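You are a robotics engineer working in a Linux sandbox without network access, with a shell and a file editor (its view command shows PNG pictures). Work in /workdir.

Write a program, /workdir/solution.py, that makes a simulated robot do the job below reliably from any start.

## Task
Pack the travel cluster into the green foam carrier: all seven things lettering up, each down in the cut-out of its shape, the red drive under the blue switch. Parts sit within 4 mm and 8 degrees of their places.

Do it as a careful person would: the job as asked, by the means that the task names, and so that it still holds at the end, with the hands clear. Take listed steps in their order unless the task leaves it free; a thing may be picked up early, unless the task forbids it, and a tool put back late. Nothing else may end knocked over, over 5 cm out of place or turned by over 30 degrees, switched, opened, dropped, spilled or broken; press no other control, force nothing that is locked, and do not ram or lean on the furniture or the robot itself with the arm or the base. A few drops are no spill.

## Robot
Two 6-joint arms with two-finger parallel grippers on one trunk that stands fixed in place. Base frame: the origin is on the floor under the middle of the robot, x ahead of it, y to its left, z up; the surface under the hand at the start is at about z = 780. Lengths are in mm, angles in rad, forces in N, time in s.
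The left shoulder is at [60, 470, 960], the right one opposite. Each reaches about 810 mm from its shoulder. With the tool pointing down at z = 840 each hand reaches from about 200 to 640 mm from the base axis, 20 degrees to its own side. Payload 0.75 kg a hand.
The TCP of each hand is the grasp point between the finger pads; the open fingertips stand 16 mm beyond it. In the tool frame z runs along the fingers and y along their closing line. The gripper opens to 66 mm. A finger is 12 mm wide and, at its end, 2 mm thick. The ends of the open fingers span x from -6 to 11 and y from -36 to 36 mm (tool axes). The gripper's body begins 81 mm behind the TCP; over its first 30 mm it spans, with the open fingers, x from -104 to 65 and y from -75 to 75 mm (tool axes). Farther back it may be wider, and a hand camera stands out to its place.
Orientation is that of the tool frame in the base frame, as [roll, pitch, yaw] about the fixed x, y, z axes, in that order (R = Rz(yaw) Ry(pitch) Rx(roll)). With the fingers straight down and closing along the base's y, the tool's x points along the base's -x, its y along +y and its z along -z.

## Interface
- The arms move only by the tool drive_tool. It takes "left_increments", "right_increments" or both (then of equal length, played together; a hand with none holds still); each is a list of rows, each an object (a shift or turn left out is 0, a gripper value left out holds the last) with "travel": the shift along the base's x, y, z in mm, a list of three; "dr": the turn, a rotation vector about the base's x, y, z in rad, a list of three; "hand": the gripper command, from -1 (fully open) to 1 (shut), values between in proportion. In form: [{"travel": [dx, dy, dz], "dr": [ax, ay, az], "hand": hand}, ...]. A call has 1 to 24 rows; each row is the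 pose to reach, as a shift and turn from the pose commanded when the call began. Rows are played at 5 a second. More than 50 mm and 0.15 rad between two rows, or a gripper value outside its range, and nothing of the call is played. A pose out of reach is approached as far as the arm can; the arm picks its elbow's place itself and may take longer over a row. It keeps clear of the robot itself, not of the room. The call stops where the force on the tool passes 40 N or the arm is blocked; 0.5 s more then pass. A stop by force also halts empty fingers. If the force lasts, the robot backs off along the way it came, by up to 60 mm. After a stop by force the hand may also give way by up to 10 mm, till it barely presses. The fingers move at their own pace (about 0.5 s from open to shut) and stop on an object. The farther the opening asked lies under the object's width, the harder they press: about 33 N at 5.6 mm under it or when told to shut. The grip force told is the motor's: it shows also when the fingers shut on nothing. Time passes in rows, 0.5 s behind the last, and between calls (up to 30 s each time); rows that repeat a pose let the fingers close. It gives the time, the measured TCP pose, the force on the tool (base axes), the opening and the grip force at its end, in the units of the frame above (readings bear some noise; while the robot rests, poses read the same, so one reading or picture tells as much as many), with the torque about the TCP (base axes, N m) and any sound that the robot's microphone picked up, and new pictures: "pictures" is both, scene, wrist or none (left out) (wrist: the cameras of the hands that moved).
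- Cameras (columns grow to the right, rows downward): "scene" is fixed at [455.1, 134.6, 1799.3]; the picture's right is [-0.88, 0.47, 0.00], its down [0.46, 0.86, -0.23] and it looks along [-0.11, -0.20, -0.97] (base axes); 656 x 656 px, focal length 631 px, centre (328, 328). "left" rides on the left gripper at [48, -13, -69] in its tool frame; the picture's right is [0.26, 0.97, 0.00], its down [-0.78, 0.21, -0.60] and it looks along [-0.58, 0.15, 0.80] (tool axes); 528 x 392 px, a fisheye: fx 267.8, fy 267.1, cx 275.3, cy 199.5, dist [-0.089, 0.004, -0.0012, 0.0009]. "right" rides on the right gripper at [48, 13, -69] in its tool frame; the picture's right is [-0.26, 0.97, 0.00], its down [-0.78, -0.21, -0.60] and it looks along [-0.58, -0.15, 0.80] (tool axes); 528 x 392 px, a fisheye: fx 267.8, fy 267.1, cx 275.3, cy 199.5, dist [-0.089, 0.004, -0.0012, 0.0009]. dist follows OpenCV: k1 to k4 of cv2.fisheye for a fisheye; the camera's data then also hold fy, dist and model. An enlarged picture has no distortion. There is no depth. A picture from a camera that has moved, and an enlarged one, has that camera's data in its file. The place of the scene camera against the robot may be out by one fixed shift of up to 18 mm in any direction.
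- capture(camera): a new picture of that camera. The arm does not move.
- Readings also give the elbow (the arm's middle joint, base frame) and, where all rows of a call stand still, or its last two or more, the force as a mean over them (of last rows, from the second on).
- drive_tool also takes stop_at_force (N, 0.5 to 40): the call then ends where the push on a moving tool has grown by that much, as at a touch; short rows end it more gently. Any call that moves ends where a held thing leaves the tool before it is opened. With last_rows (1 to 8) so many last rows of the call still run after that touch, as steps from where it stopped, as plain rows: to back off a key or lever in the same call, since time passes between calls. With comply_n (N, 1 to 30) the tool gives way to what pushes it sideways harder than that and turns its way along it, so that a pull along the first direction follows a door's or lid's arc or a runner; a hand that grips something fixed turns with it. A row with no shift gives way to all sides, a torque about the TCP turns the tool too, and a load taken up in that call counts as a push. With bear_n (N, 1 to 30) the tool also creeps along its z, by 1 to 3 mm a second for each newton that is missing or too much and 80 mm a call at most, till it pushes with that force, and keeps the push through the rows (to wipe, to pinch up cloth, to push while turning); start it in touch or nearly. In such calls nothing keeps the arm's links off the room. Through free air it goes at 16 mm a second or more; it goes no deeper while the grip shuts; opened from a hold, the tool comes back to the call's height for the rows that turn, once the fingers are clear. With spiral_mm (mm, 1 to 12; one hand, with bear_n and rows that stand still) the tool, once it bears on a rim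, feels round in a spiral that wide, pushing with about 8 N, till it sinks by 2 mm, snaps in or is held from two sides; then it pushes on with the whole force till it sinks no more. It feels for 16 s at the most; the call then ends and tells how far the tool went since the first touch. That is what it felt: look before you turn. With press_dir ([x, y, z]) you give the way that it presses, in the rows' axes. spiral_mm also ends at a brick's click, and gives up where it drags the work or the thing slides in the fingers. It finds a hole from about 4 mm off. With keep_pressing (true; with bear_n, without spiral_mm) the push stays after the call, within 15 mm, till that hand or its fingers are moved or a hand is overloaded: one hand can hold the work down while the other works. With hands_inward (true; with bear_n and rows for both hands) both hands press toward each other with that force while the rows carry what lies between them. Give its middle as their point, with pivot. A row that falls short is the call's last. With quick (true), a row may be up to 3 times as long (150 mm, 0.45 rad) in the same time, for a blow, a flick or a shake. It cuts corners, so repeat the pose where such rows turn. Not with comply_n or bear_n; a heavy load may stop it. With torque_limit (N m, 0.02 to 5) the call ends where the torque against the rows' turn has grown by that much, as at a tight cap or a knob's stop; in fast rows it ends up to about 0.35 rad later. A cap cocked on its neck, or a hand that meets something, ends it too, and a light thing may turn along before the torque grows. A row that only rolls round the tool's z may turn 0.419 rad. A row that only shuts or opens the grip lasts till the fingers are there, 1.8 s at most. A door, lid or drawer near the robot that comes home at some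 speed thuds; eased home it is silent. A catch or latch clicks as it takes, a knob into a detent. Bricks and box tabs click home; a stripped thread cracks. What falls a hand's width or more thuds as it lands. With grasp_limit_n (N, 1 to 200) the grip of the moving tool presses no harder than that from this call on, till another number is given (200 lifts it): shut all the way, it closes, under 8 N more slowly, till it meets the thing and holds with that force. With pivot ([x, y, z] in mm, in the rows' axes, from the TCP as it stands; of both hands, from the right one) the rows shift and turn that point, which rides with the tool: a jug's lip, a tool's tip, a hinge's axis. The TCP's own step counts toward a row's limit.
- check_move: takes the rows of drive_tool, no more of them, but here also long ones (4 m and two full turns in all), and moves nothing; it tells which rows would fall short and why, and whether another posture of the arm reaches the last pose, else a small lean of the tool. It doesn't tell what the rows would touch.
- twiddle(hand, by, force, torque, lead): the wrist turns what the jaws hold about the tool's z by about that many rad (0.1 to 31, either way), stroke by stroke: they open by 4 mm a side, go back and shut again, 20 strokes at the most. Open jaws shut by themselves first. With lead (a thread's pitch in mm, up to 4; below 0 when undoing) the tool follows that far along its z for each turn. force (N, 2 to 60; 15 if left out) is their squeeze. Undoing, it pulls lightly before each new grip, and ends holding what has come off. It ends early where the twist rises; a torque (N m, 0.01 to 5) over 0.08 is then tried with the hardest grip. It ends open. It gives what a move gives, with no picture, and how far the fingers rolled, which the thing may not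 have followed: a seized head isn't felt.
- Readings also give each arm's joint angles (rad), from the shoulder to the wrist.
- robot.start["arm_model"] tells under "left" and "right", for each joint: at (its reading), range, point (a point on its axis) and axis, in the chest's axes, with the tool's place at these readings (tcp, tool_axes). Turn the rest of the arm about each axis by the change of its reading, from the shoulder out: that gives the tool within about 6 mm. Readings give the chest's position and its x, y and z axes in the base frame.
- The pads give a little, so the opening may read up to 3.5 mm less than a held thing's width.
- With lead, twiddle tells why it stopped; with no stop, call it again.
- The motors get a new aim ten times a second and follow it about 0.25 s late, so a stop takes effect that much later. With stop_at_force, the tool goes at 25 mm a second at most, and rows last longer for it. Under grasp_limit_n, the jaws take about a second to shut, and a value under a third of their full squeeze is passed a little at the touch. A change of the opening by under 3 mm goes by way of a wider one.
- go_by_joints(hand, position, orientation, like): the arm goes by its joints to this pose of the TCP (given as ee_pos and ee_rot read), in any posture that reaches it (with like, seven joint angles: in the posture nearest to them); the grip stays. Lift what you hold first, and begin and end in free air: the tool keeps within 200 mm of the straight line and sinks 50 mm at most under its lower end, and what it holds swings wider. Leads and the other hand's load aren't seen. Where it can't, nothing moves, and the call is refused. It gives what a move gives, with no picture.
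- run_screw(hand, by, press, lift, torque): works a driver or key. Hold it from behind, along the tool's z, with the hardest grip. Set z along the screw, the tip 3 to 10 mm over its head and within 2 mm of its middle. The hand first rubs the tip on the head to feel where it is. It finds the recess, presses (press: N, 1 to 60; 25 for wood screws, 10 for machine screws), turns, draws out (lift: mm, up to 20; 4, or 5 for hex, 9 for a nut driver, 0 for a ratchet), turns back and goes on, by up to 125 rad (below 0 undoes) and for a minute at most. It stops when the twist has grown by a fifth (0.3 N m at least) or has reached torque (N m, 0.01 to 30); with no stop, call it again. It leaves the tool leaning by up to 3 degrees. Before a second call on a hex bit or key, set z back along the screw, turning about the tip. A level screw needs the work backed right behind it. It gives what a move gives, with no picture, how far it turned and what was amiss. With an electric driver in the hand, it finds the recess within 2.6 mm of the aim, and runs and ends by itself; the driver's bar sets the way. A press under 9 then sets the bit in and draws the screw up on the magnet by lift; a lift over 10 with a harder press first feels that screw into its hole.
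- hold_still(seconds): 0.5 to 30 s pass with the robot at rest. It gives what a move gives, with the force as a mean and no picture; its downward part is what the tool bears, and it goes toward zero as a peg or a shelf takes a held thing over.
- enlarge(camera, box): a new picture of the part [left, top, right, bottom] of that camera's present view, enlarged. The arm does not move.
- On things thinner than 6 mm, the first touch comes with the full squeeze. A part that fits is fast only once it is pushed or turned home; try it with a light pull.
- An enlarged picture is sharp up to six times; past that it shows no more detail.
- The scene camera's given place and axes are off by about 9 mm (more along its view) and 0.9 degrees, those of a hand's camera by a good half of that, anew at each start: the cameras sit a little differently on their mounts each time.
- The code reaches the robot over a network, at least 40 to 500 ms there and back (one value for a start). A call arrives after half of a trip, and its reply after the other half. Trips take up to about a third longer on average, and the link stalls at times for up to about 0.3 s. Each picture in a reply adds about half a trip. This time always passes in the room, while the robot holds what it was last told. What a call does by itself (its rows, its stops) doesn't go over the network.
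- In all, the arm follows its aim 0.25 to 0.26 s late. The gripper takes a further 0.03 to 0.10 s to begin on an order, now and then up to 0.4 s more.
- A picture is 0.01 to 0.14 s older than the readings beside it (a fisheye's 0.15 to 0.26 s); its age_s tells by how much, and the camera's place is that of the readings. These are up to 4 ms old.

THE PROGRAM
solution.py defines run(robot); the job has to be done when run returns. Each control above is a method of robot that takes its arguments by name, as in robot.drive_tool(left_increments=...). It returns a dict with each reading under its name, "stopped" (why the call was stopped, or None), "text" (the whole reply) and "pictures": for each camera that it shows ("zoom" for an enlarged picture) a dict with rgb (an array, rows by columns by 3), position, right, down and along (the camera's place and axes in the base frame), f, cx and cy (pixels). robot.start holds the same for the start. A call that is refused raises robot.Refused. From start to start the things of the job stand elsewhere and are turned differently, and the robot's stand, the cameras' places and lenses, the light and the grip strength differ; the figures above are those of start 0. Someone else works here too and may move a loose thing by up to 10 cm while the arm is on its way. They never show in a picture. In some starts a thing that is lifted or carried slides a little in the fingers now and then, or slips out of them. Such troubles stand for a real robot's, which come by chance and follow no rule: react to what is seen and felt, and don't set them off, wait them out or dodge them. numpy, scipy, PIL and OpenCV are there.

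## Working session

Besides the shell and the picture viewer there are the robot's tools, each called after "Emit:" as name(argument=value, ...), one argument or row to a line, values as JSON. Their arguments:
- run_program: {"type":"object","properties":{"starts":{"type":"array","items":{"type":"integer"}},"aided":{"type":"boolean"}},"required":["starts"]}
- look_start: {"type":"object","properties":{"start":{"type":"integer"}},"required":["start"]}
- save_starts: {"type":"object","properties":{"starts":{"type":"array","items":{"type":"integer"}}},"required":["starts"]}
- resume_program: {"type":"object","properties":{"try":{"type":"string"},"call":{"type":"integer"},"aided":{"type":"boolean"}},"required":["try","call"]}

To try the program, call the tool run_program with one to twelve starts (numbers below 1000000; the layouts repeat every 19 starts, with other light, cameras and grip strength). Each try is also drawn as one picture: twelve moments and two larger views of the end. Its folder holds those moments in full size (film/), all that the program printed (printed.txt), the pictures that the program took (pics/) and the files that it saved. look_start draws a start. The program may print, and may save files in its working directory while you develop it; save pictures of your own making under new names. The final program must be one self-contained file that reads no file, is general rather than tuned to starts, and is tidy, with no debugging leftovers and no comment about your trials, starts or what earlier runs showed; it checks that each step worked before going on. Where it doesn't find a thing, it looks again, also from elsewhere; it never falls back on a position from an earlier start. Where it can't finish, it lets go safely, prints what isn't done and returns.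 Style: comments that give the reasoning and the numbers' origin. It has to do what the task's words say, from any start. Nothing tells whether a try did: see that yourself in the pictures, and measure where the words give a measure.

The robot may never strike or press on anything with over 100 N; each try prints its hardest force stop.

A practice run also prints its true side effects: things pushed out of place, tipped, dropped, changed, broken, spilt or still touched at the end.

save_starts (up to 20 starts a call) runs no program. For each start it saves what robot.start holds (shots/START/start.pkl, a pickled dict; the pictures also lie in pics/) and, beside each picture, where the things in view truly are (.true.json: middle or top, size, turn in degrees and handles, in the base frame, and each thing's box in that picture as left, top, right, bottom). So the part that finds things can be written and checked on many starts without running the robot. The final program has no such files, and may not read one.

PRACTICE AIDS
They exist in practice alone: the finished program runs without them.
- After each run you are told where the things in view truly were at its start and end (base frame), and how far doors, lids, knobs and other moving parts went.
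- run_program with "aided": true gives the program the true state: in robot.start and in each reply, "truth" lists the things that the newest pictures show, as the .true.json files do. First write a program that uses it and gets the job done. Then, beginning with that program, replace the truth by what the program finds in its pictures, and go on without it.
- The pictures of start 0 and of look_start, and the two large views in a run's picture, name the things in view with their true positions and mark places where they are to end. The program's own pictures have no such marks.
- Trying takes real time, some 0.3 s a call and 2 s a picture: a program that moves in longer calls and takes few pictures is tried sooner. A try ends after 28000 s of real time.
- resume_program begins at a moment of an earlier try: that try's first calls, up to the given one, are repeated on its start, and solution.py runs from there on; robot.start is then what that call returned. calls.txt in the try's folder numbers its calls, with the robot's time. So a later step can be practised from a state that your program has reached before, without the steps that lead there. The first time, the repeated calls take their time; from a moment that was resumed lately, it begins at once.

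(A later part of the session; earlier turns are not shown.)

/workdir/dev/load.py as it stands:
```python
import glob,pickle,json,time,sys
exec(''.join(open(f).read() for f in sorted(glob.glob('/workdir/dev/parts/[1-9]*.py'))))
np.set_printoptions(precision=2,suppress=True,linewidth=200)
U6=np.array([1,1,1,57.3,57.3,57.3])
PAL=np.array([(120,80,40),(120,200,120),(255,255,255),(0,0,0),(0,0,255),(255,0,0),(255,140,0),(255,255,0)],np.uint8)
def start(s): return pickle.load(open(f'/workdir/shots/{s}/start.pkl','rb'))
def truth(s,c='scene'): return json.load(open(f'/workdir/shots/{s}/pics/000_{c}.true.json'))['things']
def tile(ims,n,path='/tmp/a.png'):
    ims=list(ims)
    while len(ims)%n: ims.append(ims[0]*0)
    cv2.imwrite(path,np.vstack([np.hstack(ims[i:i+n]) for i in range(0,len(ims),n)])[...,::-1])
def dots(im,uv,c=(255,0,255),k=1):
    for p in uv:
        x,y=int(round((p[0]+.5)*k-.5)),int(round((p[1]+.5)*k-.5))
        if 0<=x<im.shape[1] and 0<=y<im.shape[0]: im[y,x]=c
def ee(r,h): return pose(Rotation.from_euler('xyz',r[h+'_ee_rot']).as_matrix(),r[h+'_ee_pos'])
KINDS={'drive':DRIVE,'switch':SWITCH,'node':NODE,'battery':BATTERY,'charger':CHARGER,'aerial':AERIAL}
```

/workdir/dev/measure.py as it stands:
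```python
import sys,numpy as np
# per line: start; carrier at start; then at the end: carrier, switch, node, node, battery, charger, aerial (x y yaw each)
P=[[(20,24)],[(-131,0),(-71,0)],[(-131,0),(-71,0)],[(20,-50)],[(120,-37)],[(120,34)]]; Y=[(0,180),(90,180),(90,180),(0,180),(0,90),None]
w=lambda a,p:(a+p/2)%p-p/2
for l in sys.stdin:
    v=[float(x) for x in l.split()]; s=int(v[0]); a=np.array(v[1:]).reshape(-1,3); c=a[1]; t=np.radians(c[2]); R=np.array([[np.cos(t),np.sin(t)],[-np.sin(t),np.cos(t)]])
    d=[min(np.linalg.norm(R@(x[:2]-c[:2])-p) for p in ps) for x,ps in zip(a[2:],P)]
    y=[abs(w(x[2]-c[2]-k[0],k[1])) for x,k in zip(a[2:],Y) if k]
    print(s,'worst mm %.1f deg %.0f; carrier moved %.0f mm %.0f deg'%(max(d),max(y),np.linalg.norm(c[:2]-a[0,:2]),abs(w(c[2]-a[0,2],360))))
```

Emit:
run_program(
  starts=[133,134,135,174,137,138,139,140,141,145],
)

```text
start 133: the program ran to its end; ended at 523 s after 274 calls; force stops 0; side effects: none; picture: runs/038_start133/film.png
truly, at the start (base frame, mm): green foam carrier middle [469.0, 111.0, 797.0], turned -2.0 degrees; red pocket drive middle [340.0, -190.0, 788.0], turned -48.0 degrees; blue pocket switch middle [460.0, 279.0, 791.0], turned -14.0 degrees; white slim node middle [304.0, 297.0, 791.0], turned 165.0 degrees; white slim node middle [500.0, -141.0, 791.0], turned -161.0 degrees; orange battery middle [467.0, -384.0, 792.0], turned -35.0 degrees; black charger middle [337.0, -331.0, 794.0], turned -118.0 degrees; yellow puck aerial middle [398.0, -53.0, 791.0], turned 153.0 degrees; foam wedge middle [556.0, -313.0, 789.0], turned -90.0 degrees
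truly, at the end (base frame, mm): green foam carrier middle [465.0, 109.0, 797.0], turned -1.0 degrees; blue pocket switch middle [485.0, 134.0, 813.0], turned -1.0 degrees; white slim node middle [395.0, 109.0, 814.0], turned -91.0 degrees; white slim node middle [335.0, 111.0, 814.0], turned -91.0 degrees; orange battery middle [483.0, 58.0, 813.0], turned -1.0 degrees; black charger middle [583.0, 68.0, 811.0], turned 89.0 degrees; yellow puck aerial middle [586.0, 140.0, 813.0], turned -169.0 degrees
truly, parts that move: charge level button slides from 0 (shut) to 1 (open) mm: -0 at the start, -0 to -0 on the way, -0 at the end
All seven things are packed.

start 134: the program ran to its end; ended at 683 s after 359 calls; force stops 0; side effects: none; picture: runs/038_start134/film.png
truly, at the start (base frame, mm): green foam carrier middle [474.0, 112.0, 797.0], turned 10.0 degrees; red pocket drive middle [453.0, -266.0, 788.0], turned 117.0 degrees; blue pocket switch middle [556.0, 319.0, 791.0], turned -101.0 degrees; white slim node middle [336.0, 320.0, 791.0], turned 17.0 degrees; white slim node middle [407.0, -62.0, 791.0], turned -102.0 degrees; orange battery middle [300.0, -65.0, 792.0], turned 45.0 degrees; black charger middle [471.0, -415.0, 794.0], turned -59.0 degrees; yellow puck aerial middle [533.0, -108.0, 791.0], turned 3.0 degrees; foam wedge middle [556.0, -313.0, 789.0], turned -90.0 degrees
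truly, at the end (base frame, mm): green foam carrier middle [445.0, 106.0, 797.0], turned 10.0 degrees; blue pocket switch middle [460.0, 132.0, 813.0], turned -170.0 degrees; white slim node middle [377.0, 93.0, 814.0], turned -80.0 degrees; white slim node middle [317.0, 83.0, 814.0], turned -80.0 degrees; orange battery middle [473.0, 59.0, 813.0], turned -171.0 degrees; black charger middle [569.0, 88.0, 811.0], turned 10.0 degrees; yellow puck aerial middle [558.0, 159.0, 813.0], turned 97.0 degrees
truly, parts that move: charge level button slides from 0 (shut) to 1 (open) mm: -0 at the start, -0 to -0 on the way, -0 at the end
the red drive lies otherwise than was planned for
the right arm was stopped: stopped in row 1 (right hand): the held thing left the tool; the commanded pose is now the measured one
the right arm was stopped: stopped in row 8 (right hand): the held thing left the tool; the commanded pose is now the measured one
the red drive lies otherwise than was planned for
All seven things are packed.

start 135: the program ran to its end; ended at 579 s after 289 calls; force stops 0; side effects: none; picture: runs/038_start135/film.png
truly, at the start (base frame, mm): green foam carrier middle [457.0, 110.0, 797.0], turned 1.0 degrees; red pocket drive middle [354.0, -248.0, 788.0], turned -90.0 degrees; blue pocket switch middle [481.0, 328.0, 791.0], turned 15.0 degrees; white slim node middle [336.0, 308.0, 791.0], turned -56.0 degrees; white slim node middle [320.0, -131.0, 791.0], turned 159.0 degrees; orange battery middle [432.0, -341.0, 792.0], turned -20.0 degrees; black charger middle [457.0, -49.0, 794.0], turned 25.0 degrees; yellow puck aerial middle [579.0, -130.0, 791.0], turned -20.0 degrees; foam wedge middle [556.0, -313.0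, 789.0], turned -90.0 degrees; thin foam sliver middle [620.0, -365.0, 781.0], turned -90.0 degrees; router lead usb plug middle [715.0, -140.0, 784.0], turned 37.0 degrees
truly, at the end (base frame, mm): green foam carrier middle [450.0, 109.0, 797.0], turned 0.0 degrees; blue pocket switch middle [471.0, 134.0, 813.0], turned -180.0 degrees; white slim node middle [380.0, 107.0, 814.0], turned -90.0 degrees; white slim node middle [320.0, 107.0, 814.0], turned 90.0 degrees; orange battery middle [470.0, 58.0, 813.0], turned 0.0 degrees; black charger middle [569.0, 71.0, 811.0], turned 90.0 degrees; yellow puck aerial middle [571.0, 142.0, 813.0], turned 130.0 degrees
truly, parts that move: charge level button slides from 0 (shut) to 1 (open) mm: -0 at the start, -0 to -0 on the way, -0 at the end
the red drive lies otherwise than was planned for
the red drive lies otherwise than was planned for
All seven things are packed.

start 174: the program ran to its end; ended at 489 s after 268 calls; force stops 0; side effects: none; picture: runs/038_start174/film.png
truly, at the start (base frame, mm): green foam carrier middle [415.0, -45.0, 797.0], turned -90.0 degrees; red pocket drive middle [290.0, -171.0, 788.0], turned 81.0 degrees; blue pocket switch middle [500.0, 222.0, 791.0], turned 2.0 degrees; white slim node middle [329.0, 229.0, 791.0], turned 90.0 degrees; white slim node middle [530.0, -295.0, 791.0], turned -1.0 degrees; orange battery middle [357.0, -500.0, 792.0], turned -160.0 degrees; black charger middle [582.0, -116.0, 794.0], turned 119.0 degrees; yellow puck aerial middle [373.0, -371.0, 791.0], turned 141.0 degrees; foam wedge middle [556.0, -413.0, 789.0], turned -90.0 degrees; thin foam sliver middle [620.0, -465.0, 781.0], turned -90.0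 degrees; router lead usb plug middle [715.0, -240.0, 784.0], turned 37.0 degrees; router power lead middle [735.0, -478.0, 796.0]
truly, at the end (base frame, mm): green foam carrier middle [396.0, -35.0, 797.0], turned -78.0 degrees; blue pocket switch middle [422.0, -49.0, 813.0], turned -78.0 degrees; white slim node middle [367.0, 92.0, 814.0], turned 13.0 degrees; white slim node middle [381.0, 33.0, 814.0], turned -168.0 degrees; orange battery middle [351.0, -65.0, 813.0], turned -78.0 degrees; black charger middle [384.0, -160.0, 811.0], turned 102.0 degrees; yellow puck aerial middle [454.0, -146.0, 813.0], turned -162.0 degrees
truly, parts that move: charge level button slides from 0 (shut) to 1 (open) mm: -0 at the start, -0 to -0 on the way, -0 at the end
All seven things are packed.

start 137: the program ran to its end; ended at 575 s after 309 calls; force stops 0; side effects: none; picture: runs/038_start137/film.png
truly, at the start (base frame, mm): green foam carrier middle [579.0, 94.0, 797.0], turned 67.0 degrees; red pocket drive middle [361.0, -218.0, 788.0], turned -56.0 degrees; blue pocket switch middle [473.0, 386.0, 791.0], turned -27.0 degrees; white slim node middle [344.0, 289.0, 791.0], turned -8.0 degrees; white slim node middle [580.0, -171.0, 791.0], turned 77.0 degrees; orange battery middle [473.0, -276.0, 792.0], turned 137.0 degrees; black charger middle [461.0, -383.0, 794.0], turned 1.0 degrees; yellow puck aerial middle [371.0, 21.0, 791.0], turned 86.0 degrees; foam wedge middle [606.0, -263.0, 789.0], turned -90.0 degrees
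truly, at the end (base frame, mm): green foam carrier middle [566.0, 78.0, 797.0], turned 68.0 degrees; blue pocket switch middle [553.0, 107.0, 813.0], turned -112.0 degrees; white slim node middle [538.0, 14.0, 814.0], turned -22.0 degrees; white slim node middle [514.0, -43.0, 814.0], turned -22.0 degrees; orange battery middle [619.0, 79.0, 813.0], turned 68.0 degrees; black charger middle [644.0, 175.0, 811.0], turned 68.0 degrees; yellow puck aerial middle [579.0, 202.0, 813.0], turned 142.0 degrees
truly, parts that move: charge level button slides from 0 (shut) to 1 (open) mm: -0 at the start, -0 to -0 on the way, -0 at the end
the left arm was stopped: stopped in row 3 (left hand): the held thing left the tool; the commanded pose is now the measured one
All seven things are packed.

start 138: the program ran to its end; ended at 600 s after 287 calls; force stops 0; side effects: none; picture: runs/038_start138/film.png
truly, at the start (base frame, mm): green foam carrier middle [489.0, 34.0, 797.0], turned 166.0 degrees; red pocket drive middle [434.0, -290.0, 788.0], turned -174.0 degrees; blue pocket switch middle [483.0, 348.0, 791.0], turned -75.0 degrees; white slim node middle [421.0, 228.0, 791.0], turned -142.0 degrees; white slim node middle [330.0, -172.0, 791.0], turned -80.0 degrees; orange battery middle [262.0, -135.0, 792.0], turned 76.0 degrees; black charger middle [328.0, -260.0, 794.0], turned -98.0 degrees; yellow puck aerial middle [403.0, -376.0, 791.0], turned 68.0 degrees; foam wedge middle [556.0, -263.0, 789.0], turned -90.0 degrees
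truly, at the end (base frame, mm): green foam carrier middle [502.0, 56.0, 797.0], turned 165.0 degrees; blue pocket switch middle [476.0, 37.0, 813.0], turned -15.0 degrees; white slim node middle [627.0, 21.0, 814.0], turned -105.0 degrees; white slim node middle [569.0, 36.0, 814.0], turned 75.0 degrees; orange battery middle [495.0, 110.0, 813.0], turned 165.0 degrees; black charger middle [397.0, 121.0, 811.0], turned -105.0 degrees; yellow puck aerial middle [377.0, 54.0, 813.0], turned -5.0 degrees
truly, parts that move: charge level button slides from 0 (shut) to 1 (open) mm: -0 at the start, -0 to -0 on the way, -0 at the end
the carrier has not followed the hand
All seven things are packed.

start 139: the program ran to its end; ended at 503 s after 280 calls; force stops 0; side effects: none; picture: runs/038_start139/film.png
truly, at the start (base frame, mm): green foam carrier middle [440.0, 234.0, 797.0], turned -179.0 degrees; red pocket drive middle [308.0, 65.0, 788.0], turned -118.0 degrees; blue pocket switch middle [443.0, 395.0, 791.0], turned -131.0 degrees; white slim node middle [294.0, 404.0, 791.0], turned 122.0 degrees; white slim node middle [350.0, -45.0, 791.0], turned 108.0 degrees; orange battery middle [466.0, 69.0, 792.0], turned 25.0 degrees; black charger middle [447.0, -223.0, 794.0], turned 35.0 degrees; yellow puck aerial middle [313.0, -362.0, 791.0], turned 43.0 degrees; foam wedge middle [556.0, -263.0, 789.0], turned -90.0 degrees
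truly, at the end (base frame, mm): green foam carrier middle [441.0, 233.0, 797.0], turned -179.0 degrees; blue pocket switch middle [422.0, 209.0, 813.0], turned -178.0 degrees; white slim node middle [512.0, 236.0, 814.0], turned 91.0 degrees; white slim node middle [571.0, 236.0, 814.0], turned 91.0 degrees; orange battery middle [421.0, 282.0, 813.0], turned 1.0 degrees; black charger middle [320.0, 267.0, 811.0], turned 92.0 degrees; yellow puck aerial middle [323.0, 196.0, 813.0], turned 86.0 degrees
truly, parts that move: charge level button slides from 0 (shut) to 1 (open) mm: -0 at the start, -0 to -0 on the way, -0 at the end
the black charger lies otherwise than was planned for
All seven things are packed.

start 140: the program ran to its end; ended at 623 s after 299 calls; force stops 0; side effects: none; picture: runs/038_start140/film.png
truly, at the start (base frame, mm): green foam carrier middle [527.0, 67.0, 797.0], turned -34.0 degrees; red pocket drive middle [389.0, -188.0, 788.0], turned 67.0 degrees; blue pocket switch middle [512.0, 312.0, 791.0], turned 106.0 degrees; white slim node middle [377.0, 308.0, 791.0], turned 105.0 degrees; white slim node middle [554.0, -194.0, 791.0], turned -20.0 degrees; orange battery middle [438.0, -402.0, 792.0], turned -55.0 degrees; black charger middle [348.0, -362.0, 794.0], turned 41.0 degrees; yellow puck aerial middle [305.0, -187.0, 791.0], turned 161.0 degrees; foam wedge middle [556.0, -313.0, 789.0], turned -90.0 degrees; thin foam sliver middle [620.0, -366.0, 781.0], turned -90.0 degrees
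truly, at the end (base frame, mm): green foam carrier middle [535.0, 99.0, 797.0], turned -40.0 degrees; blue pocket switch middle [564.0, 105.0, 813.0], turned 140.0 degrees; white slim node middle [479.0, 145.0, 814.0], turned 50.0 degrees; white slim node middle [433.0, 183.0, 814.0], turned 50.0 degrees; orange battery middle [519.0, 49.0, 813.0], turned 140.0 degrees; black charger middle [603.0, -7.0, 811.0], turned 50.0 degrees; yellow puck aerial middle [649.0, 48.0, 813.0], turned 19.0 degrees
truly, parts that move: charge level button slides from 0 (shut) to 1 (open) mm: -0 at the start, -0 to -0 on the way, -0 at the end
the right arm was stopped: stopped in row 1 (right hand): the held thing left the tool; the commanded pose is now the measured one
the carrier has not followed the hand
All seven things are packed.

start 141: the program ran to its end; ended at 580 s after 292 calls; force stops 0; side effects: none; picture: runs/038_start141/film.png
truly, at the start (base frame, mm): green foam carrier middle [469.0, 61.0, 797.0], turned 164.0 degrees; red pocket drive middle [404.0, -173.0, 788.0], turned -70.0 degrees; blue pocket switch middle [457.0, 276.0, 791.0], turned 94.0 degrees; white slim node middle [348.0, 305.0, 791.0], turned -176.0 degrees; white slim node middle [295.0, -118.0, 791.0], turned 149.0 degrees; orange battery middle [351.0, -373.0, 792.0], turned -172.0 degrees; black charger middle [479.0, -176.0, 794.0], turned 11.0 degrees; yellow puck aerial middle [531.0, -263.0, 791.0], turned 80.0 degrees; foam wedge middle [556.0, -363.0, 789.0], turned -90.0 degrees; router lead usb plug middle [715.0, -190.0, 784.0], turned 37.0 degrees
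truly, at the end (base frame, mm): green foam carrier middle [469.0, 68.0, 797.0], turned 177.0 degrees; blue pocket switch middle [446.0, 47.0, 813.0], turned -3.0 degrees; white slim node middle [539.0, 66.0, 814.0], turned -93.0 degrees; white slim node middle [599.0, 62.0, 814.0], turned 87.0 degrees; orange battery middle [453.0, 119.0, 813.0], turned 176.0 degrees; black charger middle [351.0, 113.0, 811.0], turned -93.0 degrees; yellow puck aerial middle [347.0, 42.0, 813.0], turned 123.0 degrees
truly, parts that move: charge level button slides from 0 (shut) to 1 (open) mm: -0 at the start, -0 to -0 on the way, -0 at the end
All seven things are packed.

start 145: the program ran to its end; ended at 732 s after 367 calls; force stops 0; side effects: none; picture: runs/038_start145/film.png
truly, at the start (base frame, mm): green foam carrier middle [600.0, 121.0, 797.0], turned -179.0 degrees; red pocket drive middle [414.0, -35.0, 788.0], turned -61.0 degrees; blue pocket switch middle [527.0, 273.0, 791.0], turned 171.0 degrees; white slim node middle [436.0, 283.0, 791.0], turned 91.0 degrees; white slim node middle [445.0, -154.0, 791.0], turned -22.0 degrees; orange battery middle [431.0, -383.0, 792.0], turned 68.0 degrees; black charger middle [502.0, -69.0, 794.0], turned 97.0 degrees; yellow puck aerial middle [615.0, -81.0, 791.0], turned 40.0 degrees; foam wedge middle [656.0, -313.0, 789.0], turned -90.0 degrees
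truly, at the end (base frame, mm): green foam carrier middle [597.0, 151.0, 797.0], turned -165.0 degrees; blue pocket switch middle [583.0, 123.0, 813.0], turned -164.0 degrees; white slim node middle [722.0, 186.0, 814.0], turned -75.0 degrees; white slim node middle [664.0, 171.0, 814.0], turned -75.0 degrees; orange battery middle [564.0, 193.0, 813.0], turned 15.0 degrees; black charger middle [472.0, 156.0, 811.0], turned 102.0 degrees; yellow puck aerial middle [491.0, 86.0, 813.0], turned 53.0 degrees
All seven things are packed.
```

```bash
cd /workdir/dev; python3 measure.py <<'E'
133 469 111 -2 465 109 -1 485 134 -1 395 109 -91 335 111 -91 483 58 -1 583 68 89 586 140 0
134 474 112 10 445 106 10 460 132 -170 377 93 -80 317 83 -80 473 59 -171 569 88 10 558 159 0
135 457 110 1 450 109 0 471 134 -180 380 107 -90 320 107 90 470 58 0 569 71 90 571 142 0
174 415 -45 -90 396 -35 -78 422 -49 -78 367 92 13 381 33 -168 351 -65 -78 384 -160 102 454 -146 0
137 579 94 67 566 78 68 553 107 -112 538 14 -22 514 -43 -22 619 79 68 644 175 68 579 202 0
138 489 34 166 502 56 165 476 37 -15 627 21 -105 569 36 75 495 110 165 397 121 -105 377 54 0
139 440 234 -179 441 233 -179 422 209 -178 512 236 91 571 236 91 421 282 1 320 267 92 323 196 0
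140 527 67 -34 535 99 -40 564 105 140 479 145 50 433 183 50 519 49 140 603 -7 50 649 48 0
141 469 61 164 469 68 177 446 47 -3 539 66 -93 599 62 87 453 119 176 351 113 -93 347 42 0
145 600 121 -179 597 151 -165 583 123 -164 722 186 -75 664 171 -75 564 193 15 472 156 102 491 86 0
E
cd ../runs; python3 ../dev/ends.py 3 038_start*; md5sum ../solution.py 037_start123/solution.py 038_start145/solution.py; grep -c "left the tool" 03[78]_start*/printed.txt | grep -v ":0"; grep -c "has not followed" 03[78]_start*/printed.txt | grep -v ":0"; grep -nE "open\(|pickle|harness|truth|imwrite|start [0-9]|trial" ../solution.py; awk 'length>120' ../solution.py | wc -l
```

```text
133 worst mm 2.3 deg 0; carrier moved 4 mm 1 deg
134 worst mm 2.5 deg 1; carrier moved 30 mm 0 deg
135 worst mm 2.2 deg 0; carrier moved 7 mm 1 deg
174 worst mm 2.1 deg 1; carrier moved 21 mm 12 deg
137 worst mm 3.0 deg 0; carrier moved 21 mm 1 deg
138 worst mm 2.3 deg 0; carrier moved 26 mm 1 deg
139 worst mm 1.8 deg 1; carrier moved 1 mm 0 deg
140 worst mm 1.8 deg 0; carrier moved 33 mm 6 deg
141 worst mm 2.6 deg 1; carrier moved 7 mm 13 deg
145 worst mm 2.3 deg 3; carrier moved 30 mm 14 deg
68d80d7aeca9fa82d4cf916aca881c69  ../solution.py
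68d80d7aeca9fa82d4cf916aca881c69  037_start123/solution.py
68d80d7aeca9fa82d4cf916aca881c69  038_start145/solution.py
037_start124/printed.txt:1
037_start128/printed.txt:1
038_start134/printed.txt:2
038_start137/printed.txt:1
038_start140/printed.txt:1
037_start124/printed.txt:1
037_start130/printed.txt:1
038_start138/printed.txt:1
038_start140/printed.txt:1
0
```

View /tmp/a.png

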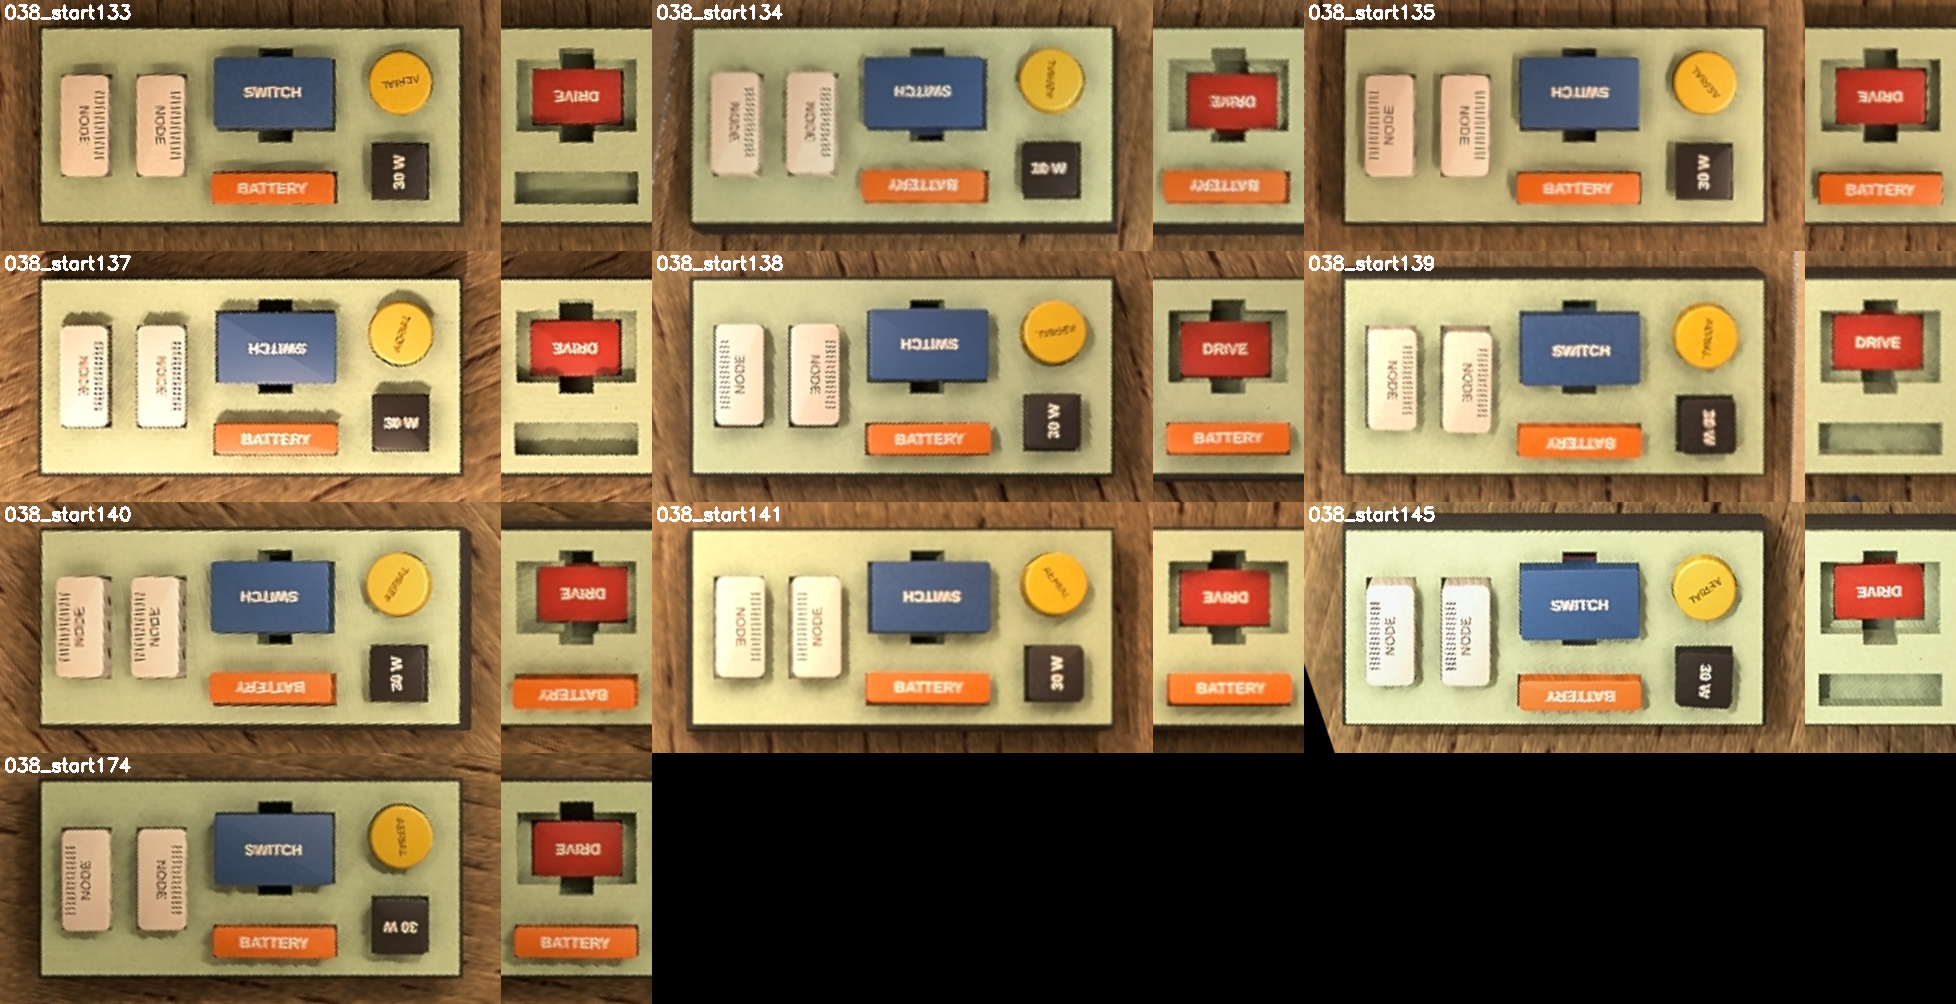

